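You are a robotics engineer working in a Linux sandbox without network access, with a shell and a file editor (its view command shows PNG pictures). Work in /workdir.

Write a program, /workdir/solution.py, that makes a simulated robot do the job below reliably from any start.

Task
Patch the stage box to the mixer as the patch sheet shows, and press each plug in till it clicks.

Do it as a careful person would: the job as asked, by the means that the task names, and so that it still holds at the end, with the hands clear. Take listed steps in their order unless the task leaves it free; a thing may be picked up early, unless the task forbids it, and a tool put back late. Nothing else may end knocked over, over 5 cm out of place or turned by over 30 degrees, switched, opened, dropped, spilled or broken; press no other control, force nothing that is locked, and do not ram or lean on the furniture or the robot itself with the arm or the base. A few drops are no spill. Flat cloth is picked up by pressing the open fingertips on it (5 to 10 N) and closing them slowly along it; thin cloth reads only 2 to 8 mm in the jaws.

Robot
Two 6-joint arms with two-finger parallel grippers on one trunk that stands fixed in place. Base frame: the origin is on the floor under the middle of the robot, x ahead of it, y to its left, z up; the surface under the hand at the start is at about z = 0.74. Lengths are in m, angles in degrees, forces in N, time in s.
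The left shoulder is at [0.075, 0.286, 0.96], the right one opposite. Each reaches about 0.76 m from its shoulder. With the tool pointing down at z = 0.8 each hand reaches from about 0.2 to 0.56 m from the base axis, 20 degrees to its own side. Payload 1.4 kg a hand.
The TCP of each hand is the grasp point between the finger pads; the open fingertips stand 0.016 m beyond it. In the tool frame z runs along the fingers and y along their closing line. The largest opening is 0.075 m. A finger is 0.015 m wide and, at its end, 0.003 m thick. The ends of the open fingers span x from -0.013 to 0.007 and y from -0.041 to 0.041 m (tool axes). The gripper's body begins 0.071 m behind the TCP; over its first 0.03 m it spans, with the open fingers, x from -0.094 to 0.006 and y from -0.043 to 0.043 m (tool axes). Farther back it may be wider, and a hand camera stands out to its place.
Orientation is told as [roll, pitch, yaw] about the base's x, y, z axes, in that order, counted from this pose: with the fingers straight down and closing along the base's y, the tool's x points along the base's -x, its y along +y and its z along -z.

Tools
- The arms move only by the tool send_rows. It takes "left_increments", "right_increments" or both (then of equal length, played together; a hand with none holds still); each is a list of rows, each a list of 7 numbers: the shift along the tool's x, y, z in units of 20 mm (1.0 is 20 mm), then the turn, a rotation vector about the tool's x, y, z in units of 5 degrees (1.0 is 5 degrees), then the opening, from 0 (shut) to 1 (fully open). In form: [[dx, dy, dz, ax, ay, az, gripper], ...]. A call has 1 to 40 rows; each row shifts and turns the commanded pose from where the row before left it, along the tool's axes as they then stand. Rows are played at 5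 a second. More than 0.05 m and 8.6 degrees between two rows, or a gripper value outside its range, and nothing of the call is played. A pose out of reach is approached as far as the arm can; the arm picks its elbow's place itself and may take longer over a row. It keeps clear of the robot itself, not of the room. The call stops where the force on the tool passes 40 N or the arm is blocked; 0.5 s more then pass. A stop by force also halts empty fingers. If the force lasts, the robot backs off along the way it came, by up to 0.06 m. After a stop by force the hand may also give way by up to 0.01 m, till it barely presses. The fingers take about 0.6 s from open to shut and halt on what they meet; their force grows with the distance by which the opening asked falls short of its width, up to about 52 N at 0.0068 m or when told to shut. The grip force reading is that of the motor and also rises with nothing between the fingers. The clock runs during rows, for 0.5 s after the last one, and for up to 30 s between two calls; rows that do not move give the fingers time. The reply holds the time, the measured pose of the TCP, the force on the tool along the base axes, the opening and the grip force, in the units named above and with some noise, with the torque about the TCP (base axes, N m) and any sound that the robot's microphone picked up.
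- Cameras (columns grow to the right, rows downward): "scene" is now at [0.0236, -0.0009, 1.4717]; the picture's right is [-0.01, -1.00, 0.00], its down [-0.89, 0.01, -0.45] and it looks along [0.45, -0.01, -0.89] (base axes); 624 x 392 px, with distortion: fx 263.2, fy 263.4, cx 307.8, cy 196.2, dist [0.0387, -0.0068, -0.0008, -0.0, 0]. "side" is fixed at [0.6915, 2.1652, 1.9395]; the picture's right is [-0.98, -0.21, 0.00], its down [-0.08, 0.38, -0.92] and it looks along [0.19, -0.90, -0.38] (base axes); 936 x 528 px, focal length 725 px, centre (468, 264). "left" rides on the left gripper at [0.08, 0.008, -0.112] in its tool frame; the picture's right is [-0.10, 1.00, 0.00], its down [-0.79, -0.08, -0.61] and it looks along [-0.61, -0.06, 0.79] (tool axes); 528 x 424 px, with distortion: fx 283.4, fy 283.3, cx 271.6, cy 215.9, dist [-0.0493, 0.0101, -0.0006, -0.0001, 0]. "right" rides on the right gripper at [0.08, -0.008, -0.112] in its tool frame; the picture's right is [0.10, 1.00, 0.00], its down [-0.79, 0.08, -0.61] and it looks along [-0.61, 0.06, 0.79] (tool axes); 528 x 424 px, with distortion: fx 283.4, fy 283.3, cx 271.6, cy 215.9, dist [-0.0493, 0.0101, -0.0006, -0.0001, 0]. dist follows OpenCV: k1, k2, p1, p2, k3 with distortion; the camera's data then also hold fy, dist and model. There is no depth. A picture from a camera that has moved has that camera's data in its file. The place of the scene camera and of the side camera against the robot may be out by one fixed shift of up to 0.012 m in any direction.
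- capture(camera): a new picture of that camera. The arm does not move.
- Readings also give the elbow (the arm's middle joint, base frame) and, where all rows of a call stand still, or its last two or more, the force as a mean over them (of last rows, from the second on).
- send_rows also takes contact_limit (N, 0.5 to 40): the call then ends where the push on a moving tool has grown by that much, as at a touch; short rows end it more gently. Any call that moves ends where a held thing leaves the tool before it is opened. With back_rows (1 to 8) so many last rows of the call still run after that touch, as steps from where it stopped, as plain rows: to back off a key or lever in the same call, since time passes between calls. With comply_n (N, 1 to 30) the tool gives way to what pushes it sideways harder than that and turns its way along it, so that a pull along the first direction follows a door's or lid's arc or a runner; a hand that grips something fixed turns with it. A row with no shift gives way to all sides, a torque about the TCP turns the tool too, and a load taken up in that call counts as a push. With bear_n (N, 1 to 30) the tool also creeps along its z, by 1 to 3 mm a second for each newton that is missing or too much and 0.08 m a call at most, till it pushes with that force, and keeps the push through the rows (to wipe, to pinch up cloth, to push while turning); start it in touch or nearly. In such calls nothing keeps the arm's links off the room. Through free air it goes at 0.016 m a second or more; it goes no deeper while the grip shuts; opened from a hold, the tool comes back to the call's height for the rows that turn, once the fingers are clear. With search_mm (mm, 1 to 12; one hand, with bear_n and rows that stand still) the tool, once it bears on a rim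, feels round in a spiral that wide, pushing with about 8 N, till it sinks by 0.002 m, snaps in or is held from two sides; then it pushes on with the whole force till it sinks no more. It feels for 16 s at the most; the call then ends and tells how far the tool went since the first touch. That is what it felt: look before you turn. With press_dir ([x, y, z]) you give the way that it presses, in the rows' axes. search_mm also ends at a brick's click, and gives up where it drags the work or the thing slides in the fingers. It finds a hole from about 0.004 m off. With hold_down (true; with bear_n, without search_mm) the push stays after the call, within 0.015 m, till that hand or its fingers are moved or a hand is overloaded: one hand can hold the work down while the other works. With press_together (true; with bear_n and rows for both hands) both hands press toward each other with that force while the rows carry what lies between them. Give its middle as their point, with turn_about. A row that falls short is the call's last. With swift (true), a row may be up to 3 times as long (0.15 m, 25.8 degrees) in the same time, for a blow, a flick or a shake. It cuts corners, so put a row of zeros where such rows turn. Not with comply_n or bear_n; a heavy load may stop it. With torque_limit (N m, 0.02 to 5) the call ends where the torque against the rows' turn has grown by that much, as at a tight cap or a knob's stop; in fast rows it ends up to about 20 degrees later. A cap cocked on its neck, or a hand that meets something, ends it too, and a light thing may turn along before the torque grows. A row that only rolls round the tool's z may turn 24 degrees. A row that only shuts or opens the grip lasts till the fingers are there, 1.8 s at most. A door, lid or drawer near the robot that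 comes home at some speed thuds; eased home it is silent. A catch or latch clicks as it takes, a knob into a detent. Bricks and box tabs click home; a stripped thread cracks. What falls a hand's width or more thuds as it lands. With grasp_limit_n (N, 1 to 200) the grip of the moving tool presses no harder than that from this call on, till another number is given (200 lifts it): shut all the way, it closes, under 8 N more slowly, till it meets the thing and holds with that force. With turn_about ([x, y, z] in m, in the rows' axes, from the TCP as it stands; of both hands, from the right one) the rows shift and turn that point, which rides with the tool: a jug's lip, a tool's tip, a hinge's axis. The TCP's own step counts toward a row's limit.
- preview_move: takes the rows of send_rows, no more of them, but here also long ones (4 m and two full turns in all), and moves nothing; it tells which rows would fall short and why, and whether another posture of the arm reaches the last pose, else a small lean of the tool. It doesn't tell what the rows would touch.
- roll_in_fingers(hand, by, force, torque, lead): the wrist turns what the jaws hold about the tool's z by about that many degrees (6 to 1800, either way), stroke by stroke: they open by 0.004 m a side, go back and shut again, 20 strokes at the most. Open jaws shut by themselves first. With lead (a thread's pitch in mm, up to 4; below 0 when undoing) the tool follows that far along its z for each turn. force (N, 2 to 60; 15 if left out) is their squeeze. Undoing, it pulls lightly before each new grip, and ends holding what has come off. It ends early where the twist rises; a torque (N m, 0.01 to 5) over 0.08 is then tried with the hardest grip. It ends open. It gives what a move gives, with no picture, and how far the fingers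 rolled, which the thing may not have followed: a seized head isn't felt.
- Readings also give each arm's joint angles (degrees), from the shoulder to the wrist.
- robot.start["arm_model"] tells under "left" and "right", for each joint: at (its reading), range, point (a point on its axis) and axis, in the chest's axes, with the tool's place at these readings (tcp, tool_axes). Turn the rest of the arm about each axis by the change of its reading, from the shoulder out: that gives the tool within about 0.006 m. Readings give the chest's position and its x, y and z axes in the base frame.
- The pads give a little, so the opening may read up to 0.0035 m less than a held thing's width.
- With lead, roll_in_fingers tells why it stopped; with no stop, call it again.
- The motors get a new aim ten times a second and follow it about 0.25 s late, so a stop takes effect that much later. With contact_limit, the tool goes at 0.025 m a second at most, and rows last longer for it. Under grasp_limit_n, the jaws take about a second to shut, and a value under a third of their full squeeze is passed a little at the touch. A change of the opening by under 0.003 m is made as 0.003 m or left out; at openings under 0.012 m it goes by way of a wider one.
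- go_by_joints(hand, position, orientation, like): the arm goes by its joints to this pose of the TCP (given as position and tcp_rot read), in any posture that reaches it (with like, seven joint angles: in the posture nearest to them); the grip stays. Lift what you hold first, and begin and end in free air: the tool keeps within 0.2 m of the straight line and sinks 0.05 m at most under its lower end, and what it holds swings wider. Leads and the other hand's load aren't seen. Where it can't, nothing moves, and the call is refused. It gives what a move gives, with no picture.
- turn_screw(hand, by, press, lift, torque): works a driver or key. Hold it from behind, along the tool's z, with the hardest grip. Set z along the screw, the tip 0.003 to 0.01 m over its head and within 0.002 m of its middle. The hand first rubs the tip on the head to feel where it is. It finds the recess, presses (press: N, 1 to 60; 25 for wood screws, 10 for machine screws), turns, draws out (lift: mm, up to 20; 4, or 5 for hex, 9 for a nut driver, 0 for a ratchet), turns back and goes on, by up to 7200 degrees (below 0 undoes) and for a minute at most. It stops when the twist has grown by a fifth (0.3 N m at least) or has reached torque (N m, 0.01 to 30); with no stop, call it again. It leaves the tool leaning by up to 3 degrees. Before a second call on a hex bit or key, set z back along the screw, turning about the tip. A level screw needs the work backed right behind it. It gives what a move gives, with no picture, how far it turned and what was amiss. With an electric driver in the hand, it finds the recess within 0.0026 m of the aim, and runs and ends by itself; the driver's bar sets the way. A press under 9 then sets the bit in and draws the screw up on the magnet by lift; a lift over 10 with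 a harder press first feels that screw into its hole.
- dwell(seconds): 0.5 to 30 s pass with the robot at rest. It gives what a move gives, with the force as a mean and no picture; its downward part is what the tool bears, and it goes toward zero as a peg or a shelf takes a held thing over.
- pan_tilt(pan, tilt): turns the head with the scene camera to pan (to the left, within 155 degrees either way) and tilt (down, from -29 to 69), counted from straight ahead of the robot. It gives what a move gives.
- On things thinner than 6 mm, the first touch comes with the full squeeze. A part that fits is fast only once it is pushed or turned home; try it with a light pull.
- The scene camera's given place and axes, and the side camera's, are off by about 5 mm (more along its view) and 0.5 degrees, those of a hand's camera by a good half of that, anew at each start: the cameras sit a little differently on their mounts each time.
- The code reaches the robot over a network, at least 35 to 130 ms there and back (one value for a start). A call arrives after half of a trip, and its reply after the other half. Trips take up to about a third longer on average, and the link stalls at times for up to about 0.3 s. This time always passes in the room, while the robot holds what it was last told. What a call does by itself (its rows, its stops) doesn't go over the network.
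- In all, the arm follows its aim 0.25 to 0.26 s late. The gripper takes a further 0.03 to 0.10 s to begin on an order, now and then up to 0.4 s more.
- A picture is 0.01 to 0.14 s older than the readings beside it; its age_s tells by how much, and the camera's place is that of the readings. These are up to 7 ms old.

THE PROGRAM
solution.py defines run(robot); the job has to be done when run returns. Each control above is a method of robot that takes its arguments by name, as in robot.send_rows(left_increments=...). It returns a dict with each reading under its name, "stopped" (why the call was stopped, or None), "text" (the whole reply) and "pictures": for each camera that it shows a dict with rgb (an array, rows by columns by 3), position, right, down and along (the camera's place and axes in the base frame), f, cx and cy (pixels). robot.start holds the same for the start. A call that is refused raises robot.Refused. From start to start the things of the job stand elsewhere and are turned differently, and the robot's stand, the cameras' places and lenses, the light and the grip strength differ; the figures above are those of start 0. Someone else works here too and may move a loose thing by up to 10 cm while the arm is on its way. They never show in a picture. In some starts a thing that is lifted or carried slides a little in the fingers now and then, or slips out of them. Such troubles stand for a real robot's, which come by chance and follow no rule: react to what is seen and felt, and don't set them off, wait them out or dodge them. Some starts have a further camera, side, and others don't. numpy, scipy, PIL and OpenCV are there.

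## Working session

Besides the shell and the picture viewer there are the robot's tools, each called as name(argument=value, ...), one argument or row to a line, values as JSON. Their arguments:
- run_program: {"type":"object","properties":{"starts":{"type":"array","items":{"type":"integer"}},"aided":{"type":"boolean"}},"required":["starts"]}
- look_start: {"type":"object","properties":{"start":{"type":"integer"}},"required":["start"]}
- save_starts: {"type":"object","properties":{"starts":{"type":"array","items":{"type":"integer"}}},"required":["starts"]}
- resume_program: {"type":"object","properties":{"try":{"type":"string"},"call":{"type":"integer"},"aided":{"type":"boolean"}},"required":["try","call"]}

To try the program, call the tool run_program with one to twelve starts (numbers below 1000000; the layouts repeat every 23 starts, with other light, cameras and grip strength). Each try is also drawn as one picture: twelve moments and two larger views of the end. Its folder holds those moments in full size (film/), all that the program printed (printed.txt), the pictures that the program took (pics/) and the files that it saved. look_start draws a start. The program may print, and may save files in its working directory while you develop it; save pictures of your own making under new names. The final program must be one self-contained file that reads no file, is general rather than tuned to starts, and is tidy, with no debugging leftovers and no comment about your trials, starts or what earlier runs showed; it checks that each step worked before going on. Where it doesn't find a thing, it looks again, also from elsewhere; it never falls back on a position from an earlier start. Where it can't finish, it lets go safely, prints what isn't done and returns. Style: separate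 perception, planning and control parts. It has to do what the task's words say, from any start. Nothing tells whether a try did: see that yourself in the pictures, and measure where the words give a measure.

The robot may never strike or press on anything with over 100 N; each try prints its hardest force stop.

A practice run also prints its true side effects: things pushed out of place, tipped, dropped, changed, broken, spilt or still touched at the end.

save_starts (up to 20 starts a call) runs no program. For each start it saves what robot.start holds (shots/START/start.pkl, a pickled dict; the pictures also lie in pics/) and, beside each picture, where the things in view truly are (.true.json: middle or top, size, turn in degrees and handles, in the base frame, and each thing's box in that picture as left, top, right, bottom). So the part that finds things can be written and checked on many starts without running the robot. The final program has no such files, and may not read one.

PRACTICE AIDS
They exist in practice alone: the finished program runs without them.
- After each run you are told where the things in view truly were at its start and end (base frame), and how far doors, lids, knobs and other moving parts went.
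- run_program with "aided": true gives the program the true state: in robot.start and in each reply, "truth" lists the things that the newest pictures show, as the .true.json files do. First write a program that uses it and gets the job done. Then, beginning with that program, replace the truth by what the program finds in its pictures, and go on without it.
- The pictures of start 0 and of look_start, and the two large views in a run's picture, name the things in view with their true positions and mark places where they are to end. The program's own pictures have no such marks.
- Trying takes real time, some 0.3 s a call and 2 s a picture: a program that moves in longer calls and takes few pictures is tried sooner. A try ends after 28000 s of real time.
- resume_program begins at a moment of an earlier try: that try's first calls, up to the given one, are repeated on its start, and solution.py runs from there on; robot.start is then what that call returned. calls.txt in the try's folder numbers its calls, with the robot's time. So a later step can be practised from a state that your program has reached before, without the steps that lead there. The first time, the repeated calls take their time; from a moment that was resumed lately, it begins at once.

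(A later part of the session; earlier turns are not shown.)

```bash
cd /workdir && cat src/65_grasps.py
```

```text
# ======================================================================================================================
# Planning: grasps, hand-overs and insertions
# ======================================================================================================================
# A grasp is the tool's pose in the plug's frame. A plug goes in from a grasp of its rear with the camera facing the
# stripe. Two hands fit on one plug only if one has its rear and the other its front, so they take turns at the ends.

FRONT, REAR = 7 * MM, 35 * MM
PICK_SHAPES = [(FRONT, (90, 102, 114, 125, 135), (38, 29, 24)), (REAR, (60, 72, 85, 100), (38, 29, 24))]
CRAMPED_PICK_SHAPES = [(-1 * MM, (75, 90, 105), (29, 24)), (21 * MM, (75, 95), (29, 24)), (42 * MM, (25, 45, 70, 90), (29, 24)),
                       (TAIL + 8 * MM, (30, 50, 70, 90, 110), (26, 15, 11)), (TAIL + 20 * MM, (45, 70, 90, 110), (30, 20))]
MOVING_ASIDE = 6
TAKING_OPENING, LEAVING_OPENING, BACK_OFF = 44 * MM, 32 * MM, 50 * MM


def grasp_pose(along, lean, bearing, depth=10 * MM):
    """The fingers cross the plug's axis `along` it and reach `depth` past it. They lean from the way the nose points
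    by `lean` (below 0: with the camera toward the cord) and come from `bearing` round the axis, counted from the stripe."""
    rotation = turn((bearing + np.pi * (lean < 0)) * Z) @ turn((np.pi - lean) * Y)
    crossing = np.array([1.5 * MM, 0, FINGERTIP - (depth - 5.5 * MM * abs(np.cos(lean))) / abs(np.sin(lean))])
    return frame(rotation, along * Z - rotation @ crossing)


def holds_rear(grasp):
    return apply(grasp, 8 * MM * Z)[2] > (FRONT + REAR) / 2


def holds_cord(grasp):
    return apply(grasp, 8 * MM * Z)[2] > TAIL


def stands_in(pose, socket):
    """Whether a plug at a pose stands in a socket, home or not."""
    return separation(pose, socket)[0] < 0.02 and pose[2, 2] > np.cos(15 * DEG)


REAR_BEARINGS = np.array([0, 15, -15, 30, -30, 45, -45, 75, -75, 110, -110, 145, -145, 180]) * DEG
REAR_GRASPS = np.array([grasp_pose(REAR, lean * DEG, bearing) for lean in (32, 45) for bearing in REAR_BEARINGS]
                       + [grasp_pose(REAR + 3 * MM, 19 * DEG, bearing) for bearing in REAR_BEARINGS[:7]])
FRONT_GRASPS = np.array([grasp_pose(FRONT, lean * DEG, bearing * DEG) for lean in (-100, -120, -140)
                         for bearing in range(0, 360, 30)])


def meeting_poses(count=20000):
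    """Poses of a plug in the air between the hands."""
    random = np.random.default_rng(0)
    return frame(Rotation.random(count, random).as_matrix(), random.uniform((0.3, -0.26, 0.92), (0.48, 0.26, 1.11), (count, 3)))


def posture_cost(hand, tools):
    """How awkward tool poses are: near a joint limit, near the trunk or low; infinite out of reach."""
    margin = solve_joints(hand, tools)[1]
    camera, wrist = apply(tools, CAMERA_MOUNT[hand][:3, 3]), apply(tools, -TCP_FROM_WRIST)
    lowest = np.minimum(camera[..., 2], wrist[..., 2] - 0.04)
    cost = (0.5 * ramp(margin, 35 * DEG, 8 * DEG) + ramp(np.minimum(camera[..., 0], wrist[..., 0]), 0.2, 0.15)
            + 0.5 * ramp(lowest, 0.93, 0.85))
    return np.where(margin > 8 * DEG, cost, np.inf)


def gap_to_neighbours(spines, neighbours):
    """The least distance of each set of points from any of the neighbouring points."""
    return np.linalg.norm(spines[:, :, None] - neighbours, axis=-1).min((1, 2), initial=1.0)


def drape_cost(hangs, grasp):
    """How far a cord that hangs these ways, in the plug's frame, comes to lie over the gripper, where it may hook on.
    From a grasp of the rear it is to fall straight out of the slot between the fingers."""
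    fingers = grasp[:3, 2]
    if not holds_rear(grasp):
        return 0.5 * ramp(hangs @ fingers, 0, -0.7)
    return 1.2 * ramp(hangs @ unit(unit(Z - fingers[2] * fingers) + 0.85 * fingers), 0.9, 0.3)


def grasps_gap(giver, held, grasps):
    """The least distance between the two grippers while each of the grasps takes over from the one held."""
    taker, gaps = OTHER[giver], []
    for back, away, openings in ((0.025, 0, (HELD_OPENING, TAKING_OPENING)), (0, 0, (HELD_OPENING, TAKING_OPENING)),
                                 (0, 0, (HELD_OPENING, HELD_OPENING)), (0, 0, (LEAVING_OPENING, HELD_OPENING)),
                                 (0, 0.025, (LEAVING_OPENING, HELD_OPENING))):
        relative = shift(z=away) @ inverse(held) @ grasps @ shift(z=-back)
        for hand, pose, opening, others in ((giver, relative, *openings), (taker, inverse(relative), *openings[::-1])):
            gaps.append(gripper_gap(hand, opening, apply(pose, gripper_points(OTHER[hand], round(others / MM)))).min(1))
    return np.min(gaps, 0)


def pairing_costs(giver, held, grasps):
    """How ill each of the grasps suits the one held: the grippers must not touch, and the taker has to see the plug.
    Fingers that come from right behind it may shut on its cord."""
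    gaps, costs = grasps_gap(giver, held, grasps), np.full(len(grasps), np.inf)
    eyes = apply(grasps @ shift(z=-0.015), CAMERA_MOUNT[OTHER[giver]][:3, 3])
    for k in np.flatnonzero(gaps > 3 * MM):
        near_side = PLUG_SPINE + PLUG_RADIUS * unit(eyes[k] * (1, 1, 0))
        hidden = gripper_hides(giver, HELD_OPENING, apply(inverse(held), eyes[k]), apply(inverse(held), near_side), MM)
        costs[k] = ramp(gaps[k], 10 * MM, 3 * MM) + 2 * ramp(hidden.mean(), 0.45, 0.7)
    return costs + 0.7 * (grasps[:, 2, 2] < -np.cos(25 * DEG))


class GraspPlanner:
    """Finds the cheapest way, through hand-overs, from a grasp of a plug to its socket."""

    MEETINGS = meeting_poses()
    known_costs, known_pairings = {}, {}

    def __init__(self, room, socket, leash, setbacks, failed_meetings):
        """After setbacks the choices get a random part, so that what has failed is not simply tried again."""
        self.room, self.socket, self.leash, self.failed_meetings = room, socket, leash, failed_meetings
        self.random, self.doubt = np.random.default_rng(setbacks), min(0.5 * setbacks, 2.5)
        self.place_costs, self.hangs = self.place_cost(self.MEETINGS), self.hang(self.MEETINGS)
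        self.values, self.grasp_costs = {}, {}

    def whim(self):
        return self.random.uniform(0, self.doubt)

    def hang(self, poses):
        """The way that the cord takes once it has left the plug, in the plug's frame."""
        to_leash = (self.leash.point - apply(poses, TAIL * Z)) / CORD_LENGTH
        ways = unit(2 * to_leash * np.linalg.norm(to_leash, axis=-1, keepdims=True) - Z)
        return (ways[:, None] @ poses[:, :3, :3])[:, 0]

    def leash_cost(self, poses):
        to_leash = self.leash.point - apply(poses, TAIL * Z)
        lead = np.linalg.norm(to_leash, axis=-1) + 0.03 * (1 - (unit(to_leash) * poses[..., :3, 2]).sum(-1))
        return ramp(self.leash.length - lead, 0.08, 0.01) + ramp(self.leash.length - lead, 0, -0.015) + 0.3 * (1 - poses[..., 0, 2])

    def place_cost(self, poses):
        """How ill a plug's poses suit a hand-over; a cord that doubles back along the plug gets between the fingers."""
        costs = self.leash_cost(poses) + 0.15 * separation(poses, self.socket)[1] + ramp(self.hang(poses)[:, 2], -0.35, -0.75)
        for failed in self.failed_meetings:
            distance, angle = separation(failed, poses)
            costs += np.exp(-(distance / 0.15) ** 2 - (angle / (40 * DEG)) ** 2)
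        return costs

    def arch_cost(self, tools):
        return ramp(self.room.depth_in_arches(tools), 0, 0.07)

    def insertion_cost(self, hand, grasp):
        """Infinite where the plug cannot be put in, and seen going in, from this grasp."""
        camera = apply(grasp, CAMERA_MOUNT[hand][:3, 3])
        bearing = np.arctan2(-camera[1], -camera[0])
        if abs(bearing) > 58 * DEG or not 0.035 < camera[2] < 0.145 or not holds_rear(grasp):
            return np.inf
        joints, margins = solve_joints(hand, np.array([shift(z=-3 * MM), shift(z=0.045)]) @ self.socket @ grasp)
        if margins.min() < 4 * DEG:
            return np.inf
        gap = self.room.gap(Posture(hand, joints, LEAVING_OPENING)).min()
        if gap < 2 * MM:
            return np.inf
        to_body = self.room.pushing_aim(hand, self.socket @ grasp, inverse(grasp)[:3, 3], -28 * Z)[1]
        to_leash = unit((apply(inverse(self.socket), self.leash.point)) * (1, 1, 0))
        to_cords = self.room.gap_to_cords(apply(self.socket, np.outer((1, 0.8, 0.6), camera)))
        return (ramp(margins.min(), 25 * DEG, 4 * DEG) + ramp(gap, 12 * MM, 2 * MM) + 0.6 * ramp(abs(bearing), 0, 50 * DEG)
                + 2 * ramp(to_body, 0.015, 0) + 1.5 * ramp(to_cords[0], 0.07, 0.025) + ramp(to_cords.min(), 0.04, 0.01)
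                + 1.5 * ramp(camera[2], 0.125, 0.06) * np.clip((0.12 - to_cords.min()) / 0.05, 0, 1)
                + ramp(unit(camera * (1, 1, 0)) @ to_leash, 0, 0.9))

    def meeting_costs(self, hand, grasp, remember):
        key = hand, grasp.tobytes()
        if key not in self.grasp_costs:
            tools = self.MEETINGS @ grasp
            costs = self.known_costs[key] if key in self.known_costs else posture_cost(hand, tools).astype(np.float32)
            if remember:
                self.known_costs[key] = costs
            self.grasp_costs[key] = costs + drape_cost(self.hangs, grasp) + self.arch_cost(tools)
        return self.grasp_costs[key]

    def hand_overs(self, giver, held, depth, remember=False):
        """The grasps that can take over from the one held, each with the cost from here to the socket, best first."""
        taker, grasps = OTHER[giver], FRONT_GRASPS if holds_rear(held) else REAR_GRASPS
        onward = np.array([self.value(taker, grasp, depth - 1, True) for grasp in grasps])
        if not np.isfinite(onward).any():
            return []
        key = giver, held.tobytes()
        pairings = self.known_pairings[key] if key in self.known_pairings else pairing_costs(giver, held, grasps)
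        if remember:
            self.known_pairings[key] = pairings
        giving = self.meeting_costs(giver, held, remember) + self.place_costs
        options = [(1 + rest + (giving + self.meeting_costs(taker, grasp, True)).min(), grasp)
                   for grasp, rest in zip(grasps, pairings + onward) if rest < np.inf]
        return sorted((option for option in options if option[0] < np.inf), key=lambda option: option[0])

    def value(self, hand, grasp, depth=3, remember=False):
        """The cost from a grasp to the socket, with at most so many hand-overs."""
        key = hand, grasp.tobytes(), depth
        if key not in self.values:
            cost = self.insertion_cost(hand, grasp) if depth < 2 else self.value(hand, grasp, depth - 2, remember)
            if depth > 0 and cost > 2.5 + 1.5 * (depth > 1) and holds_rear(grasp) == (depth % 2 == 0):
                cost = min([cost] + [option[0] for option in self.hand_overs(hand, grasp, depth, remember)[:1]])
            self.values[key] = cost
        return self.values[key]

    def cost_to_go(self, hand, grasp):
        return self.value(hand, grasp, 2 if holds_rear(grasp) else 3)

    def meeting(self, giver, held, grasp, near=None):
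        """The best pose of the plug for a hand-over (rather near the given one), and its cost."""
        taker = OTHER[giver]

        def costs_of(poses):
            costs = self.place_cost(poses)
            for hand, hold in ((giver, held), (taker, grasp)):
                tools = poses @ hold
                costs += posture_cost(hand, tools) + 0.3 * posture_cost(hand, tools @ shift(z=-BACK_OFF))
                costs += drape_cost(self.hang(poses), hold) + self.arch_cost(tools)
            if near is not None:
                distance, angle = separation(near, poses)
                costs += 3 * distance + 0.3 * angle
            return costs

        def checked(poses, count):
            costs = costs_of(poses)
            order = [k for k in np.argsort(costs)[:count] if costs[k] < np.inf]
            poses, costs = poses[order], costs[order]
            for back in (0, BACK_OFF) if order else ():
                giving, taking = (Posture(hand, solve_joints(hand, poses @ tool @ shift(z=-back))[0], TAKING_OPENING)
                                  for hand, tool in ((giver, held), (taker, grasp)))
                links = np.linalg.norm(giving.balls[:, :, None] - taking.balls[:, None], axis=-1).min((1, 2)) - 0.085
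                gap = np.min([links, self.room.gap(giving), self.room.gap(taking), giving.gap_to_points(taking.balls, taking.radii),
                              taking.gap_to_points(giving.balls, giving.radii)], 0)
                costs = costs + np.where(gap > 0.012, 0.5 * ramp(gap, 0.04, 0.012), np.inf)
                costs += 3 * (self.room.depth_in_cords(giving) + self.room.depth_in_cords(taking))
            order = np.argsort(costs)
            return poses[order], costs[order]

        poses, costs = checked(self.MEETINGS if near is None else np.concatenate([near[None], self.MEETINGS]), 60)
        for size in (1.0, 0.6, 0.3):
            if len(poses):
                seeds = np.repeat(poses[:6], 150, 0)
                steps = self.random.normal(0, size, (len(seeds), 6)) * ([0.025] * 3 + [0.2] * 3)
                steps[::150] = 0
                poses, costs = checked(seeds @ step_pose(steps), 50)
        return (poses[0], costs[0]) if len(poses) else (None, np.inf)

    def next_hand_over(self, giver, held, near=None):
        """The other hand's grasp and the plug's pose for the next hand-over."""
        best, least = None, np.inf
        options = self.hand_overs(giver, held, 2 if holds_rear(held) else 3)
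        giving = self.meeting_costs(giver, held, False) + self.place_costs
        for number, (cost, grasp) in enumerate(options[:12]):
            if number >= 4 and best is not None:
                break
            pose, meeting_cost = self.meeting(giver, held, grasp, near)
            cost += self.whim() + meeting_cost - (giving + self.meeting_costs(OTHER[giver], grasp, True)).min()
            if cost < least:
                best, least = (grasp, pose), cost
        if best is None:
            raise Trouble("no way to pass the plug to the other hand")
        return best

    def upright_place(self, hand, held, now):
        """Joint angles at which the plug is turned as for its socket while its cord can still swing clear under it."""
        poses = frame(self.socket[:3, :3], self.MEETINGS[:2000, :3, 3] - 0.04 * Z)
        joints, margins = solve_joints(hand, poses @ held)
        costs = (self.leash_cost(poses) + 2 * separation(now, poses)[0] + 0.5 * ramp(margins, 20 * DEG, 5 * DEG)
                 + 3 * np.linalg.norm((poses[:, :3, 3] + 0.05 * X - self.leash.point)[:, :2], axis=1))
        order = np.argsort(np.where(margins > 4 * DEG, costs, np.inf))[:300]
        posture = Posture(hand, joints[order], HELD_OPENING, held)
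        gap = np.minimum(self.room.gap(posture), posture.gap_to_arm(Posture(OTHER[hand], PARKING[OTHER[hand]], FULL_OPENING)))
        return joints[order[np.argmin(costs[order] + 5 * ramp(gap, 0.035, 0.015) + 20 * self.room.depth_in_cords(posture))]]

    def landing_place(self, side, neighbours):
        """A pose for the lead's other end, to one side of the panels: in the open, and where its cord will not drag it."""
        spots = apply(self.room.calibration.panel("stage box"), box_corners(
            np.arange(-0.2, 0, 0.02), side * np.arange(0.2, 0.4, 0.015), [PLUG_RADIUS - PANEL_HEIGHT]))
        ways = (self.socket[:3, 3] - spots)[:, :2]
        poses = lying_poses(spots, np.arctan2(ways[:, 1], ways[:, 0]))
        spines = apply(poses, PLUG_SPINE)
        costs = (ramp(np.linalg.norm(ways, axis=1), 0.26, 0.36) + ramp(self.room.gap_to_panels(spines).min(1), 0.1, 0.05)
                 + ramp(spots[:, 0], 0.45, 0.55) + 3 * ramp(gap_to_neighbours(spines, neighbours), 0.08, 0.04))
        return poses[costs.argmin()]

    def hoist(self, hand, held, now, landing):
        """Joint angles at which the whole lead hangs over a landing place, and those at which its lower end lies there."""
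        places = apply(landing, np.outer((-0.06, TAIL + 0.03), Z)) + np.outer((CORD_LENGTH + 0.1, CORD_LENGTH - 0.1), Z)
        poses = np.array([frame(self.MEETINGS[:3000, :3, :3], place) @ shift(z=-TAIL - 0.04) for place in places])
        hangs, joints = -poses[0, :, 2, :3], solve_joints(hand, poses @ held)[0]
        costs = (posture_cost(hand, poses @ held).sum(0) + ramp(hangs @ held[:3, 2], 0.1, -0.4) + ramp(hangs[:, 2], 0.5, -0.2)
                 + 0.4 * separation(now, poses[0])[1])
        for k in np.argsort(costs)[:100]:
            if costs[k] < np.inf and self.room.gap(Posture(hand, joints[:, k], HELD_OPENING, held)).min() > 0.025:
                return joints[:, k]
        return []

    def picks(self, pose, neighbours, failed):
        """Ways to pick up a plug at a pose, as (cost, hand, grasp, opening), best first. `neighbours` are points in
        other plugs that lie about, and `failed` are grasps that did not work. Where the plug lies cramped it may be
        taken anywhere, even by its cord, to be moved aside first."""
        if stands_in(pose, self.socket):
            return sorted(((self.insertion_cost(hand, grasp) + self.whim(), hand, grasp, LEAVING_OPENING) for hand in HANDS
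                           for grasp in REAR_GRASPS if self.insertion_cost(hand, grasp) < np.inf), key=lambda option: option[0])
        ranked = []
        for shapes in (PICK_SHAPES, CRAMPED_PICK_SHAPES):
            if ranked and ranked[0][0] < 5.5:
                break
            options = sorted((option for shape in shapes for option in self.picks_of_shape(pose, neighbours, *shape)),
                             key=lambda option: option[0])
            for cost, hand, grasp, opening in options:
                if cost < (ranked[0][0] - 1 if ranked else np.inf):
                    cost += sum(2.5 * np.exp(-(np.linalg.norm(grasp[:3, 3] - other[:3, 3]) / 0.01) ** 2) for other in failed)
                    cost += MOVING_ASIDE + 1 if holds_cord(grasp) else min(self.cost_to_go(hand, grasp), MOVING_ASIDE)
                    ranked = sorted(ranked + [(cost, hand, grasp, opening)], key=lambda option: option[0])
        return ranked

    def picks_of_shape(self, pose, neighbours, along, leans, openings):
        up, lying, crossing = np.arctan2(-pose[2, 1], -pose[2, 0]), abs(pose[2, 2]) < 0.3, apply(pose, along * Z)
        room_below = crossing[2] - self.room.ground(crossing) - 1.0 * MM
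        leans, tilts = (a.ravel() * DEG for a in np.meshgrid(np.outer(leans, (1, -1)), (0, 13, -13, 25, -25) if lying
                                                              else (0, 30, -30, 60, -60, 90, -90)))
        grasps = np.array([grasp_pose(along, lean, up + tilt, np.clip(room_below - 0.012 * abs(np.sin(tilt)), 5 * MM, 0.01))
                           for lean, tilt in zip(leans, tilts)])
        tools = np.stack([pose @ grasps, pose @ grasps @ shift(z=-0.022), pose @ grasps @ shift(z=-BACK_OFF),
                          shift(z=0.06) @ pose @ grasps])
        for hand in HANDS:
            joints, margins = solve_joints(hand, tools)
            usable = np.flatnonzero(margins.min(0) > 4 * DEG)
            if len(usable):
                crowding = np.array([self.crowding(Posture(hand, joints[:3, usable].reshape(-1, 6), opening * MM), neighbours)
                                     .reshape(3, -1).max(0) + 0.4 * rank ** 2 for rank, opening in enumerate(openings)])
                costs = (crowding.min(0) + ramp(margins[:, usable].min(0), 15 * DEG, 4 * DEG)
                         + np.abs(tilts[usable]) * (3 if lying else 0.5) + 1.5 * ramp(np.abs(leans[usable]), 110 * DEG, 160 * DEG))
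                for k, cost, rank in zip(usable, costs, crowding.argmin(0)):
                    yield cost + self.whim(), hand, grasps[k], openings[rank] * MM

    def crowding(self, posture, neighbours):
        """The cost of how near an arm, down at the table, comes to other things."""
        gap = np.minimum(self.room.gap(posture), self.room.height(posture, tips=False))
        to_plugs = posture.gap_to_points(neighbours, PLUG_RADIUS) if len(neighbours) else 1
        cost = ramp(gap, 0.01, 1 * MM) + ramp(gap, 0, -2 * MM) + np.minimum(1.5 * ramp(to_plugs, 5 * MM, 1 * MM), 14)
        return np.where(gap > -7 * MM, cost, np.inf)

    def way_aside(self, pose, neighbours):
        """A level shift that takes a plug to a nearby open place on the table."""
        ways = (np.arange(0.04, 0.3, 0.02)[:, None, None] * ring(np.arange(24) * 15 * DEG)).reshape(-1, 3)
        spines = apply(pose, PLUG_SPINE) * (1, 1, 0) + (self.room.calibration.table() + PLUG_RADIUS) * Z + ways[:, None]
        costs = (4 * np.linalg.norm(ways, axis=1) + 3 * ramp(self.room.gap_to_panels(spines).min(1), 0.07, 0.03)
                 + ramp(self.leash.length - np.linalg.norm(spines[:, -1] - self.leash.point, axis=1), 0.07, 0.02)
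                 + 5 * ramp(np.abs(apply(inverse(self.room.calibration.panel("mixer")), spines)[..., 0] + 0.04).max(1), 0.09, 0.13)
                 + 2 * ramp(gap_to_neighbours(spines, neighbours), 0.06, 0.03))
        return ways[costs.argmin()]

    def resting_place(self, hand, held, now, neighbours):
        """A pose beside the mixer at which the plug can be let go, lying or with its nose on the table."""
        count, table = 3000, self.room.calibration.table()
        slopes = self.random.uniform(0, 75 * DEG, count)
        spots = self.random.uniform((-0.1, 0.21, 0), (0.05, 0.33, 0), (count, 3))
        spots[::2, 1] *= -1
        spots = apply(self.room.calibration.panel("mixer"), spots)
        spots[:, 2] = table + 3 * MM + PLUG_RADIUS * np.cos(slopes) + 0.045 * np.sin(slopes)
        poses = (lying_poses(spots, self.random.uniform(-np.pi, np.pi, count), slopes)
                 @ frame(turn_about(Z, self.random.normal(-np.arctan2(held[1, 2], held[0, 2]), 25 * DEG, count))))
        joints, margins = solve_joints(hand, np.stack([poses @ held, poses @ held @ shift(z=-BACK_OFF)]))
        distance, angle = separation(now, poses)
        costs = self.leash_cost(poses) + ramp(margins.min(0), 20 * DEG, 5 * DEG) + slopes + 3 * distance + 0.2 * angle
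        costs += ramp(gap_to_neighbours(spots[:, None], neighbours), 0.07, 0.04)
        for k in [k for k in np.argsort(costs) if margins[:, k].min() > 4 * DEG][:600]:
            if self.crowding(Posture(hand, joints[:, k], LEAVING_OPENING), neighbours).max() < 1:
                return poses[k]
        raise Trouble("no place to put the plug down")
```

```bash
cd /workdir && cat wm.py; ls runs/036_start104/; python3 wm.py 036; cat dev/b4.py dev/watch.py
```

```text
import cv2,glob,sys,numpy as np
fs=sorted(glob.glob(sorted(glob.glob('runs/%s*'%sys.argv[1]))[-1]+'/w_*.png'));print(len(fs))
if len(sys.argv)>2: fs=[fs[int(k)-1] for k in sys.argv[2:]]
T=[cv2.imread(f) for f in fs];T+=[T[0]*0]*(-len(T)%5)
cv2.imwrite('v/a.png',np.vstack([np.hstack(T[i:i+5]) for i in range(0,len(T),5)]))
calls.txt
film
film.png
log.pkl
log.txt
pics
printed.txt
solution.py
w_01.png
w_02.png
w_03.png
w_04.png
w_05.png
w_06.png
w_07.png
w_08.png
w_09.png
w_10.png
w_11.png
w_12.png
w_13.png
13
WATCH={'n':0,'on':False}
def snap(job,tag=''):
    r=job.arms.robot.r;WATCH['n']+=1;ims=[]
    for cam in ('scene','side'):
        try: d=r.capture(camera=cam)['pictures'][cam]
        except Exception: continue
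        p=Picture(d);c=p.project(WATCH['at']+(0.1*Z if cam=='side' else 0)).astype(int);k=80 if cam=='scene' else 90
        im=np.pad(p.rgb,((k,k),(k,k),(0,0)))[c[1]:c[1]+2*k,c[0]:c[0]+2*k,::-1];ims.append(cv2.resize(im,(300,300),interpolation=cv2.INTER_CUBIC))
    im=np.ascontiguousarray(np.vstack(ims));cv2.putText(im,'%d %s'%(WATCH['n'],tag),(2,14),0,.5,(0,255,255),1);cv2.imwrite('w_%02d.png'%WATCH['n'],im);say('WATCH',WATCH['n'],tag)
wrap(Arms,'_send',lambda s,r,h,*a,**k:WATCH['on'] and h==DEV['job'].hand and snap(DEV['job'],str((s.tool(h)[:3,3]*100).round().astype(int))))
def body(job,P):
    job.hand='left' if job.arms.holds_plug('left') else 'right';p=P['oF' if job.hand=='left' else 'rF']
    job.held=inverse(p.pose)@job.arms.tool(job.hand);job.picked_at=p.middle()
    WATCH['at']=apply(job.calibration.panel('stage box'),(0,0.2*SIDE[job.hand],-0.03));snap(job)
    WATCH['on']=True;job.lift_clear(p,job.planner(p))
WATCH={'n':0,'on':False}
def snap(job,tag=''):
    r=job.arms.robot.r;WATCH['n']+=1;ims=[]
    for cam in ('scene','side'):
        try: d=r.capture(camera=cam)['pictures'][cam]
        except Exception: continue
        p=Picture(d);c=p.project(WATCH['at']+(0.1*Z if cam=='side' else 0)).astype(int);k=80 if cam=='scene' else 90
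        im=np.pad(p.rgb,((k,k),(k,k),(0,0)))[c[1]:c[1]+2*k,c[0]:c[0]+2*k,::-1];ims.append(cv2.resize(im,(300,300),interpolation=cv2.INTER_CUBIC))
    im=np.ascontiguousarray(np.vstack(ims));cv2.putText(im,'%d %s'%(WATCH['n'],tag),(2,14),0,.5,(0,255,255),1);cv2.imwrite('w_%02d.png'%WATCH['n'],im);say('WATCH',WATCH['n'],tag)
wrap(Arms,'_send',lambda s,r,h,*a,**k:WATCH['on'] and h==DEV['job'].hand and snap(DEV['job'],str((s.tool(h)[:3,3]*100).round().astype(int))))
```

View /workdir/v/a.png

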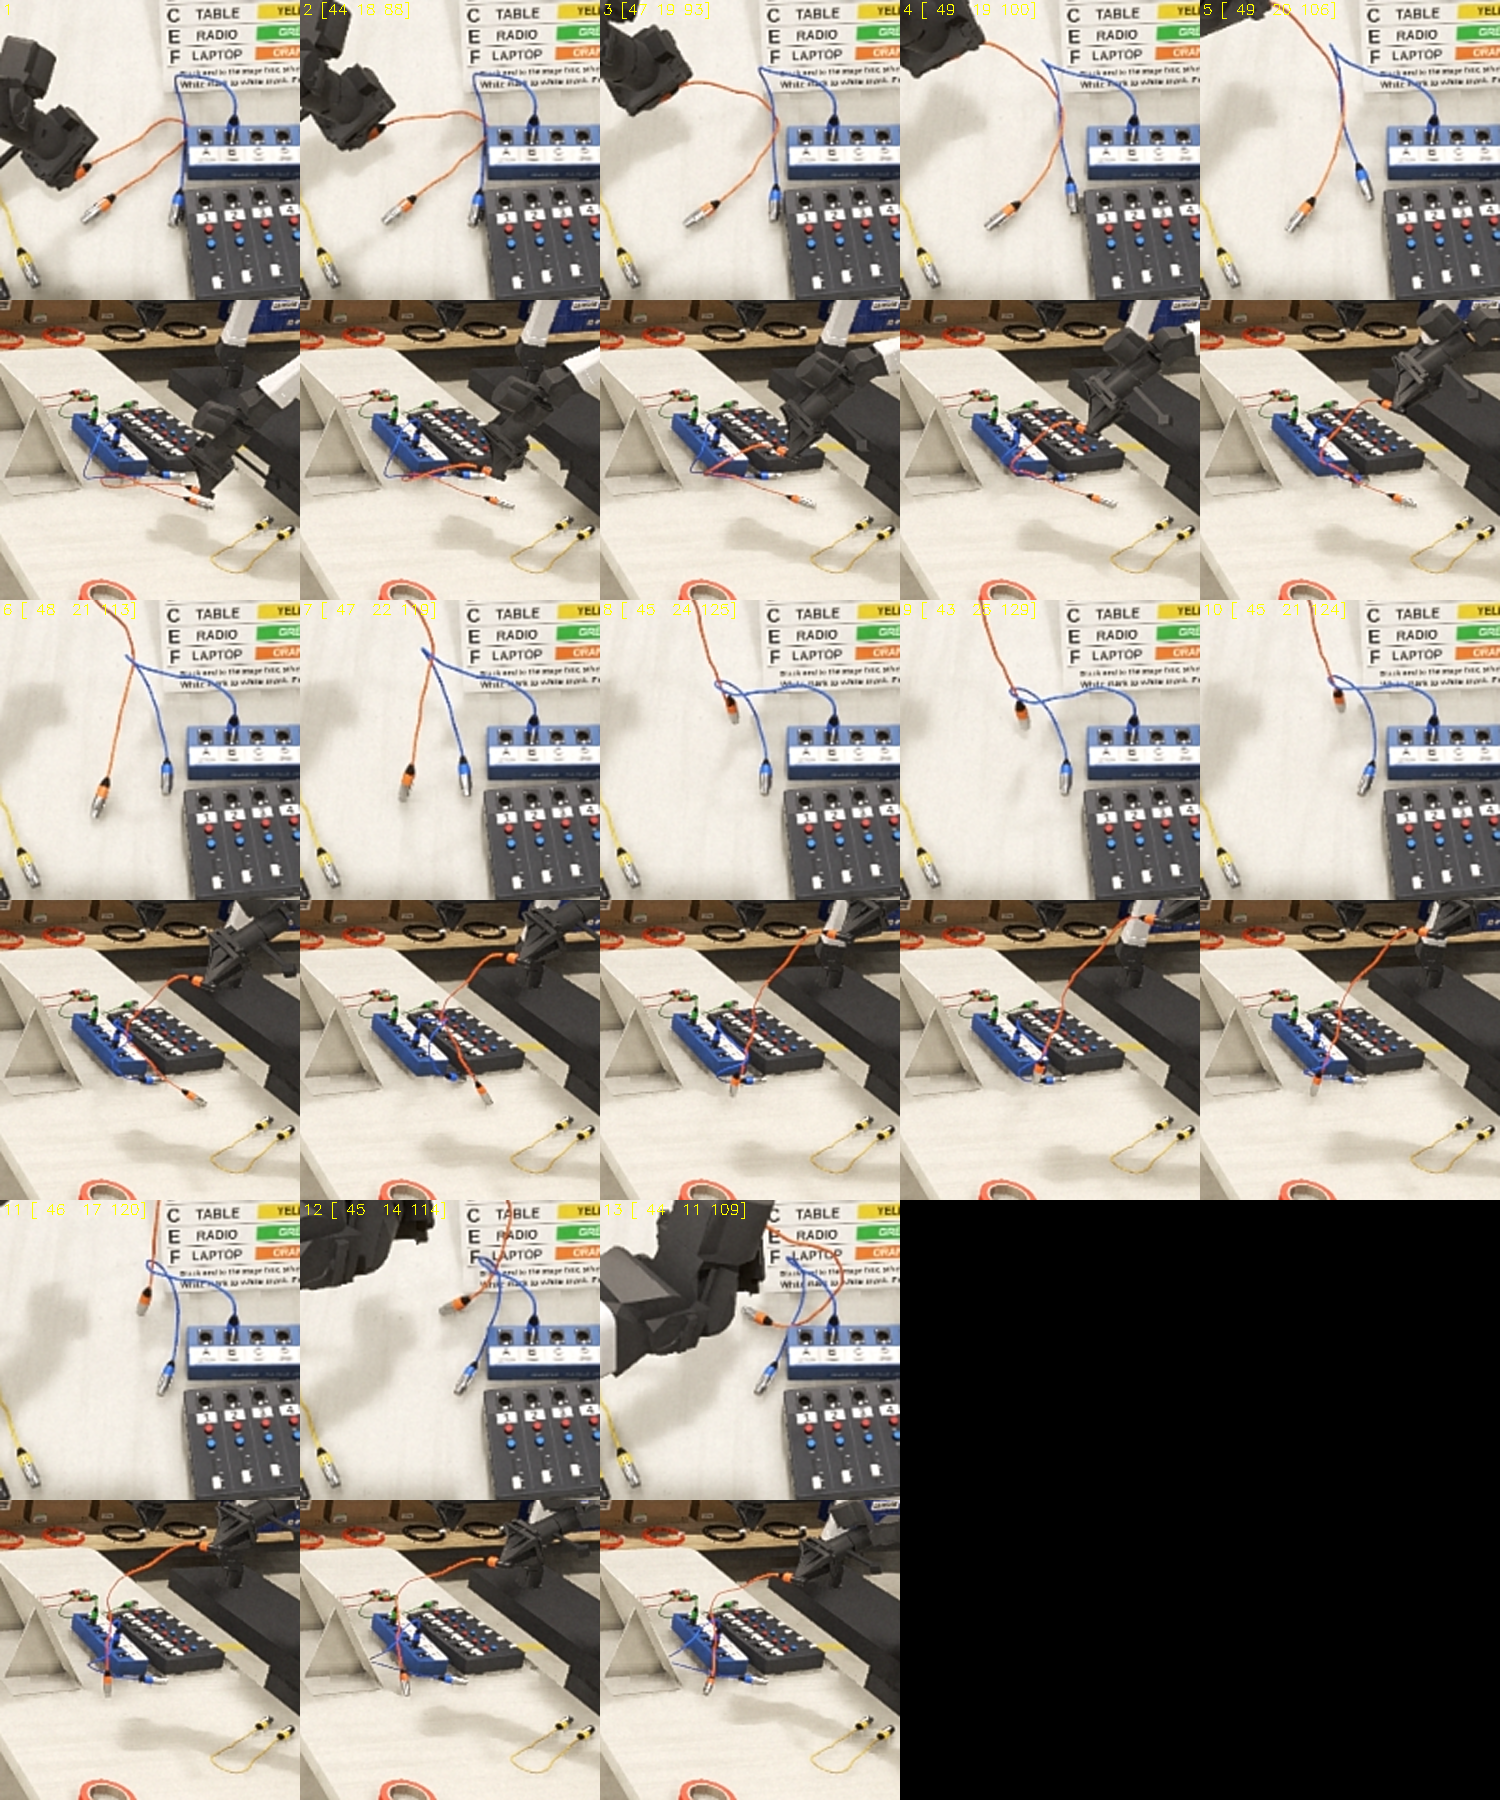

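```bash
cd /workdir && cat src/35_plugs.py
```

```text
# ======================================================================================================================
# Perception: the plugs
# ======================================================================================================================
# A plug's frame lies on its axis where the nose meets the body: z toward the cord, the white stripe toward -x.

KINDS = ("female", "male")
PANEL_OF = {"female": "stage box", "male": "mixer"}
NOSE_LENGTH, NOSE_RADIUS = {"female": 11 * MM, "male": 13.9 * MM}, {"female": 8.9 * MM, "male": 7.9 * MM}
HOME_DEPTH = {"female": 9.9 * MM, "male": 11.8 * MM}
PLUG_RADIUS, BAND_RADIUS, BOOT_RADII = 9.9 * MM, 10.15 * MM, (9.6 * MM, 4.4 * MM)
BAND, TAIL = (22.85 * MM, 40.65 * MM), 57.2 * MM
STRIPE, STRIPE_HALF_WIDTH, STRIPE_RADIUS = (3.2 * MM, 37.8 * MM), 1.7 * MM, 10.05 * MM
AT_BAND = shift(z=np.mean(BAND))
SILVER = 0.4
SIDES = np.arange(36) * 10 * DEG


def plug_edges(picture, pose, colour, kind, with_stripe, with_nose=True):
    """The edges of a plug that the picture should show."""
    eye = apply(inverse(pose), picture.pose[:3, 3])
    bearing, distance = np.arctan2(eye[1], eye[0]), max(np.hypot(*eye[:2]), 0.02)
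    edges, mix, silver = Edges(), COLOUR_MIXES[colour], kind == "male"
    tip = -NOSE_LENGTH[kind]

    def outline(ends, radii, count, sign, **more):
        taper = (radii[0] - radii[1]) / (ends[1] - ends[0])
        cosine = (radii[0] - taper * (eye[2] - ends[0])) / distance
        for out in ring(bearing + np.arccos(cosine) * np.array([-1, 1])) if abs(cosine) < 0.6 else ():
            if not (with_stripe and out[0] < -0.85 and radii[1] >= PLUG_RADIUS):
                a, b = (radius * out + z * Z for radius, z in zip(radii, ends))
                edges.add(a + np.linspace(0.15, 0.85, count)[:, None] * (b - a), unit(b - a), sign * out, **more)

    def arc(z, radius, angles, way, **more):
        edges.add(radius * ring(angles) + z * Z, np.cross(Z, ring(angles)), way * Z, **more)

    plain = dict(either=True, weight=0.3 if silver else 0.6)
    outline((tip, 0), [NOSE_RADIUS[kind]] * 2, 4, 1, **plain)
    outline((0, BAND[0]), [PLUG_RADIUS] * 2, 8, 1, **plain)
    outline(BAND, [BAND_RADIUS] * 2, 7, -1, mix=mix)
    outline((BAND[1], TAIL), BOOT_RADII, 4, 1, weight=0.6)
    near = bearing + np.linspace(-1.1, 1.1, 11)
    bare = near[np.cos(near) > -0.85] if with_stripe else near
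    arc(BAND[0], BAND_RADIUS, bare, 1, mix=mix)
    arc(BAND[1], BAND_RADIUS - 0.7 * MM, bare, -1, mix=mix)
    arc(tip, NOSE_RADIUS[kind] - 0.5 * MM, near + np.pi * (eye[2] < tip), -1, **plain)
    if silver and eye[2] < tip - 0.5 * distance:
        arc(tip, NOSE_RADIUS[kind] - 0.5 * MM, near, -1, **plain)
    if abs(eye[2] - TAIL) < 0.35 * distance:
        arc(TAIL, BOOT_RADII[1], bearing + np.array([-0.25, 0, 0.25]), 1, mix=mix, weight=0.6)
    frontal = np.clip(-2.5 * np.cos(bearing) - 0.5, 0, 1)
    for z, way in zip(STRIPE, (1, -1)) if with_stripe and frontal else ():
        edges.add(z * Z - STRIPE_RADIUS * X, Y, way * Z, mix=np.eye(3)[np.argmin(mix)], weight=4 * frontal)
        edges.add(np.linspace(STRIPE[0] + 2 * MM, STRIPE[1] - 2 * MM, 15)[:, None] * Z - STRIPE_RADIUS * X
                  + way * STRIPE_HALF_WIDTH * Y, Z, -way * Y, weight=frontal)
    table = edges.table()
    points = apply(pose, table[:, :3])
    return table[picture.shows(points) & ~picture.under_cords(points, colour) & (with_nose | (table[:, 2] > 0))]


class Likeness:
    """How much a picture looks like a plug of some colour at each of many poses. It is sampled on a grid that is laid
    round the plug's near side, so the plug's roll does not matter."""

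    ALONG = np.array([-9, -4, 6, 11, 16, 20, 25.5, 28.5, 31.5, 34.5, 37, 44.5, 48.5, 52.5, 61, 66]) * MM
    ACROSS = np.r_[-13, np.arange(-9, 9.1, 1.2), 13] * MM
    NOSE, BODY, BAND, BOOT, CORD = slice(0, 2), slice(2, 6), slice(6, 11), slice(11, 14), slice(14, 16)

    def __init__(self, picture, poses, colour, unhidden=False):
        axis, origin = poses[:, :3, 2], poses[:, :3, 3]
        sight = picture.pose[:3, 3] - origin
        side = unit(np.cross(axis, sight))
        near = np.cross(side, axis)
        radius = np.interp(self.ALONG, (-2 * MM, 0, BAND[1], TAIL, 0.06), (8 * MM, 0.01, 0.01, 4 * MM, 2 * MM))
        bulge = np.sqrt(np.maximum(radius[:, None] ** 2 - self.ACROSS ** 2, 0))
        grid = np.stack(np.broadcast_arrays(self.ALONG[:, None], self.ACROSS, bulge), -1)
        points = origin[:, None] + grid.reshape(-1, 3) @ np.stack([axis, side, near], 1)
        self.shown = np.ones(bulge.shape, bool) if unhidden else picture.shows(points[0]).reshape(bulge.shape)
        values = picture.sample(picture.project(points), picture.shade(colour)).reshape((-1,) + bulge.shape + (4,))
        coloured, bright, pale, covered = np.moveaxis(values, -1, 0)
        inner, core, outer = np.abs(self.ACROSS) < 8 * MM, np.abs(self.ACROSS) < 3.5 * MM, np.abs(self.ACROSS) > 0.012

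        level = np.maximum(self._mean(bright, self.BAND, inner, 0.5), 0.12)
        ridge = (pale[:, :, 3:-3] - 0.5 * (pale[:, :, 1:-5] + pale[:, :, 5:-1])) / level[:, None, None]
        weights = self.shown[:, 3:-3] * np.array([0] * 2 + [1] * 4 + [1.5] * 5 + [0] * 5)[:, None]
        stripe = ((np.minimum(ridge, 0.6) * weights).sum(1) / np.maximum(weights.sum(0), 5)).max(1)

        front = np.where((self.shown & inner)[:6], bright[:, :6], np.nan).reshape(len(poses), -1)
        shown = np.isfinite(front[0]).sum()
        self.front = np.sort(front)[:, int(0.4 * shown)] / np.sqrt(level) * (1 if shown >= 20 else np.nan)
        self.band = self._mean(coloured, self.BAND, inner)
        cord = np.minimum(self._mean(coloured, self.CORD, core, 0.3) * 2, 1)
        self.score = (np.minimum(self.band, 0.5) * 2 + self.band - self._mean(coloured, self.BAND, outer)
                      - 2 * self._mean(coloured, self.BODY, inner) - 2 * self._mean(coloured, self.BOOT, core)
                      + np.clip(1.4 - 2 * self._mean(bright * (1 - 0.7 * covered), self.BOOT, core, 0.4 * level) / level, -1, 0.7)
                      + 0.7 * cord + 1.5 * stripe)
        self.rough_score = self.score + 0.3 * cord - 1.2 * stripe

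    def _mean(self, values, rows, columns, otherwise=0.0):
        shown = self.shown[rows] & columns
        return values[:, rows][:, shown].mean(1) if shown.sum() >= 3 else np.zeros(len(values)) + otherwise


def refine_likeness(picture, colour, prior, stiffness, rounds=4, count=300):
    """Searches round a pose, as far as its information matrix allows, for the best likeness to a plug."""
    random = np.random.default_rng(0)
    root = np.linalg.cholesky(np.linalg.inv(stiffness))
    centre, shape = np.zeros(6), 1.3 * np.eye(6)
    for _ in range(rounds):
        draws = np.vstack([centre, centre + random.normal(size=(count, 6)) @ shape.T])
        steps = draws @ root.T
        pivoted = np.c_[steps[:, :3] + np.cross(steps[:, 3:], AT_BAND[:3, 3]), steps[:, 3:] * (1, 1, 0)]
        poses = prior @ AT_BAND @ step_pose(pivoted) @ inverse(AT_BAND)
        score = Likeness(picture, poses, colour).score - 0.02 * (draws ** 2).sum(1)
        best = np.argsort(-score)[:count // 15]
        centre, shape = draws[best[0]], np.linalg.cholesky(0.7 * np.cov(draws[best].T) + 0.05 * shape @ shape.T)
    return poses[best]


def find_stripe(picture, pose, colour):
    """Goes round the near side of a plug's band for a gap in its colour; a glint, unlike the stripe, leaves the colour
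    in the light. Returns the pose rolled to have its stripe there, and how clear the gap is, from 0 to 1."""
    eye = apply(inverse(pose), picture.pose[:3, 3])
    angles = np.arctan2(eye[1], eye[0]) + np.arange(-72, 73, 3) * DEG
    points = apply(pose, (BAND_RADIUS * ring(angles) + np.linspace(25, 36, 6)[:, None, None] * MM * Z).reshape(-1, 3))
    shown = picture.shows(points, 0.5 * MM).reshape(6, -1, 1)
    light = (picture.sample(picture.project(points)).reshape(6, -1, 3) * shown).sum(0) / np.maximum(shown.sum(0), 1)
    mix, shown = np.array(COLOUR_MIXES[colour]), shown.sum((0, 2)) >= 2
    amount, apart = light @ mix / mix.clip(0).sum(), (angles - angles[:, None]) / DEG
    gap, *flanks = (shown & (np.abs(apart - middle) < width) for middle, width in ((0, 10), (-27, 8), (27, 8)))
    clearness = 1.0 * (gap.sum(1) >= 6)
    for values in (amount, amount / (light.max(1) + 0.004)):
        inside, *beside = (part @ values / np.maximum(part.sum(1), 1) for part in [gap] + flanks)
        beside = np.sort(np.where([flank.sum(1) >= 3 for flank in flanks], beside, np.max(beside, 0)), 0)
        clearness = np.minimum(clearness, 1 - np.clip(inside / np.maximum(beside.mean(0), 1e-4), 0, 1))
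    clearness *= (beside[1] > 0.25) * np.clip(beside[0] / np.maximum(beside[1], 0.01) + 0.6, 0, 1)
    best = np.convolve(clearness, np.ones(3), "same").argmax()
    return pose @ frame(turn((angles[best] - np.pi) * Z)), clearness[best]


class PlugFit(Fit):
    """A plug's fit, with whether and how clearly its stripe shows, its likeness score, and how bright its front is."""

    def __init__(self, fit, likeness, with_stripe=False, clearness=0.0):
        self.__dict__.update(fit.__dict__, with_stripe=with_stripe, clearness=clearness)
        self.score, self.band, self.front = likeness.score[0], likeness.band[0], likeness.front[0]

    def kind(self):
        return None if np.isnan(self.front) else KINDS[int(self.front > SILVER)]

    def good(self):
        """Whether the fit bears out a plug that was expected there."""
        if self.count <= 15:
            return self.count > 9 and self.share > 0.8
        return (self.share > 0.62 and self.score > 2.0 or self.share > 0.75 and self.band > 0.3
                or self.share > 0.7 and self.count > 32 or self.share > 0.88 and self.count > 19)

    def convincing(self, least_score):
        """Whether the fit shows a plug where none was expected."""
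        return self.count > 36 and (self.share > 0.72 and self.score > least_score
                                    or self.share > 0.6 and self.band > 0.93 and self.score > least_score - 0.3)


def fit_plug(picture, colour, kind, prior, stiffness, with_nose=True, least_score=-np.inf):
    """Fits a plug near a pose with the given information matrix. Its kind may be None, for not known."""
    starts = refine_likeness(picture, colour, prior, stiffness)
    likeness = Likeness(picture, starts[:1], colour)
    if likeness.score[0] < least_score:
        return PlugFit(Fit(prior, np.zeros((6, 6)), 0.0, 0.0), likeness)
    kind = kind or KINDS[int(likeness.front[0] > SILVER)]

    def attempt(pose, with_stripe, reaches):
        roll = step_between(prior, pose)[5]
        anchor = prior @ frame(turn(roll * Z)) if roll ** 2 * stiffness[5, 5] > 4 else prior
        fit = fit_pose(picture, lambda at: plug_edges(picture, at, colour, kind, with_stripe, with_nose), pose,
                       stiffness, reaches, anchor)
        step = step_between(anchor, fit.pose)
        return fit.merit - 0.3 * step @ stiffness @ step, fit, with_stripe

    def attempts(poses, reaches):
        for pose in poses:
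            rolled, clearness = find_stripe(picture, pose, colour)
            striped = [attempt(rolled, True, reaches)] if clearness > 0.4 else []
            yield from striped
            if clearness < 0.75 or striped[0][1].share < 0.8:
                yield attempt(unrolled(pose, prior), False, reaches)

    def best(options):
        return max(options, key=lambda option: option[0])

    chosen = best(attempts([starts[0], starts[4], prior], (6, 4, 3, 2, 2)))
    if chosen[1].share < 0.9:
        sight = unit(apply(chosen[1].pose, AT_BAND[:3, 3]) - picture.pose[:3, 3])
        chosen = best([chosen, *attempts(frame(position=np.outer((-10, -5, 5, 10), sight * MM)) @ chosen[1].pose, (4, 3, 2, 2))])
    _, fit, with_stripe = chosen
    rolled, clearness = find_stripe(picture, fit.pose, colour)
    if clearness < 0.3 if with_stripe else clearness > 0.55:
        _, fit, with_stripe = attempt(unrolled(fit.pose, prior) if with_stripe else rolled, not with_stripe, (3, 2, 2))
    return PlugFit(fit, Likeness(picture, fit.pose[None], colour), with_stripe, clearness)


def stripe_evidence(picture, fit, colour):
    """How well the picture agrees with the stripe being on each side of a fitted plug. A stripe that is faint or seen at
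    a slant may be a glint."""
    outward, eye = -ring(SIDES), unit(apply(inverse(fit.pose @ AT_BAND), picture.pose[:3, 3]))
    points = apply(fit.pose, (STRIPE_RADIUS * outward[:, None] + np.linspace(*STRIPE, 6)[:, None] * Z).reshape(-1, 3))
    shown = (picture.shows(points) & ~picture.under_cords(points, colour)).reshape(len(SIDES), -1).mean(1)
    shown *= np.clip((outward @ unit(eye * (1, 1, 0)) - 0.2) / 0.25, 0, 1)
    weight = fit.with_stripe * (1e4 if fit.clearness > 0.7 and outward[0] @ eye > 0.55 else 10)
    return 1 - 0.97 * shown ** 2 + weight * np.exp(15 * (np.cos(SIDES) - 1))


# A plug as one picture shows it in its socket: its pose, how far its band is from home, and that offset's information matrix.
Sight = namedtuple("Sight", "pose offset information")


def sight_in_socket(picture, colour, kind, home):
    """Fits a plug that should stand at the pose `home`; None if it is not seen. Its distance from the eye is not trusted."""
    stiffness, band = springs((0.7 * MM, 0.7 * MM, 5 * MM), 4 * DEG), AT_BAND[:3, 3]
    fit = fit_plug(picture, colour, kind, home, stiffness, with_nose=False)
    if not (fit.good() or fit.share > 0.55 and fit.count > 20):
        return None
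    carry, ray = np.c_[np.eye(3), np.cross(band, np.eye(3))], unit(apply(inverse(home), picture.pose[:3, 3]) - band)
    covariance = (4 * carry @ np.linalg.inv(fit.information + stiffness) @ carry.T
                  + (0.4 * MM / fit.share ** 2) ** 2 * (np.eye(3) + 100 * np.outer(ray, ray)))
    return Sight(fit.pose, apply(inverse(home) @ fit.pose, band) - band, np.linalg.inv(covariance))


def height_in_socket(sights):
    """How far a plug that may lean a little in its socket stands above home, and the spread of that."""
    covariance = np.linalg.inv(np.diag([(2.2 * MM) ** -2] * 2 + [0]) + sum(sight.information for sight in sights))
    return covariance[2] @ sum(sight.information @ sight.offset for sight in sights), np.sqrt(covariance[2, 2])


def unrolled(pose, like):
    """A plug's pose, rolled about its axis to be as near as may be to another."""
    turned = pose[:3, :3].T @ like[:3, :3]
    return pose @ frame(turn(np.arctan2(turned[1, 0] - turned[0, 1], turned[0, 0] + turned[1, 1]) * Z))


def lying_poses(point, headings, slopes=0.0):
    """Poses of a plug with its band at a point and its stripe upward; the cord leaves toward each heading."""
    return frame(turn_about(Z, headings) @ turn_about(Y, np.pi / 2 - np.asarray(slopes)), point) @ inverse(AT_BAND)


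def band_spots(picture, colour, height, count=40):
    """Pixels at which a patch of the colour is about as large as a plug's band would be at that height."""
    mask = picture.shade(colour)[..., 0]
    rows, columns = np.mgrid[0:picture.height:8, 0:picture.width:8]
    points = picture.on_level(np.c_[columns.ravel(), rows.ravel()], height)
    sizes = picture.focal[0] * 2 * PLUG_RADIUS / ((points - picture.pose[:3, 3]) @ picture.pose[:3, 2])
    sizes = cv2.resize(sizes.reshape(rows.shape).astype(np.float32), mask.shape[::-1])
    merit = np.zeros_like(mask)
    for size in 13 * 1.4 ** np.arange(5):
        patch = cv2.GaussianBlur(mask, (0, 0), 0.3 * size) - cv2.GaussianBlur(mask, (0, 0), 0.9 * size)
        merit = np.where(np.abs(np.log(np.maximum(sizes, 1) / size)) < 0.18, patch, merit)
    spots = []
    while len(spots) < count:
        _, value, _, spot = cv2.minMaxLoc(merit)
        if value < 0.11:
            break
        cv2.circle(merit, spot, round(0.8 * float(sizes[spot[::-1]])), 0, -1)
        spots.append(spot)
    return spots


def guess_poses(picture, colour, spot, height, slopes):
    """Likely poses of a plug whose band shows at a pixel and is at about that height, as (likeness, pose), best first."""
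    headings, slopes, offsets = (a.ravel() for a in np.meshgrid(np.arange(0, 360, 15) * DEG, np.multiply(slopes, DEG),
                                                                (-4 * MM, 0, 4 * MM), indexing="ij"))
    poses = lying_poses(picture.on_level([spot], height + 6 * MM)[0], headings, slopes)
    side = unit(np.cross(poses[:, :3, 2], -picture.rays([spot])[0]))
    poses[:, :3, 3] += offsets[:, None] * side - 7 * MM * np.cross(side, poses[:, :3, 2])
    scores = Likeness(picture, poses, colour, unhidden=True).rough_score
    rivals = np.where(np.cos(headings - headings[:, None]) > np.cos(35 * DEG), scores, -np.inf).max(1)
    return [(scores[k], poses[k]) for k in np.argsort(-scores) if scores[k] >= rivals[k]]


def fit_at_spot(picture, colour, kind, spot, table, least_score):
    """The fit of a plug whose band shows at a pixel, or None. It may lie on the table, or else lean or hang higher up."""
    lying = springs((2.5 * MM, 4 * MM, 4 * MM), (10 * DEG, 4 * DEG, 1.0), AT_BAND)
    guess = guess_poses(picture, colour, spot, table + PLUG_RADIUS, [0])[0][1]
    fit = fit_plug(picture, colour, kind, guess, lying, least_score=least_score - 0.1)
    best, bar = (fit, fit.merit + 12) if fit.convincing(least_score) else (None, -np.inf)
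    if best and best.share > 0.85:
        return best

    def leeway(pose):
        return springs((4 * MM, 4 * MM, 0.012), 17 * DEG, frame(pose[:3, :3].T @ facing(picture.rays([spot])[0]), AT_BAND[:3, 3]))

    def edges(pose):
        return plug_edges(picture, pose, colour, kind or "female", False)

    trials = [(score, fit_pose(picture, edges, guess, leeway(guess), (6, 4, 3, 2))) for height in (0.03, 0.055, 0.08, 0.105)
              for score, guess in guess_poses(picture, colour, spot, table + height, (-35, 0, 35, 70))[:4] if score > least_score - 0.5]
    for score, trial in sorted(trials, key=lambda pair: -pair[0] - pair[1].count / 8)[:4]:
        if trial.count > 18 and not (best and best.share > 0.85):
            fit = fit_plug(picture, colour, kind, trial.pose, leeway(trial.pose), least_score=least_score)
            if fit.convincing(least_score) and fit.merit > bar and apply(fit.pose, AT_BAND[:3, 3])[2] > table:
                best, bar = fit, fit.merit
    return best


def find_plugs(picture, colour, kind, table, worth_trying, least_score):
    """The fits of all plugs of a colour (and kind, or None) that show at spots of a picture which are worth trying."""
    scores = {spot: guess_poses(picture, colour, spot, table + 0.03, (-30, 0, 40))[0][0]
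              for spot in band_spots(picture, colour, table + 0.025) if worth_trying(spot)}
    found = []
    for spot in sorted(scores, key=scores.get, reverse=True)[:8]:
        if scores[spot] > 1.5 and all(picture.off_ray(spot, apply(fit.pose, AT_BAND[:3, 3])) > 0.012 for fit in found):
            fit = fit_at_spot(picture, colour, kind, spot, table, least_score)
            if fit and worth_trying(picture.project(apply(fit.pose, AT_BAND[:3, 3]))):
                found += [fit] if all(separation(fit.pose, known.pose)[0] > 0.015 for known in found) else []
    return found
```

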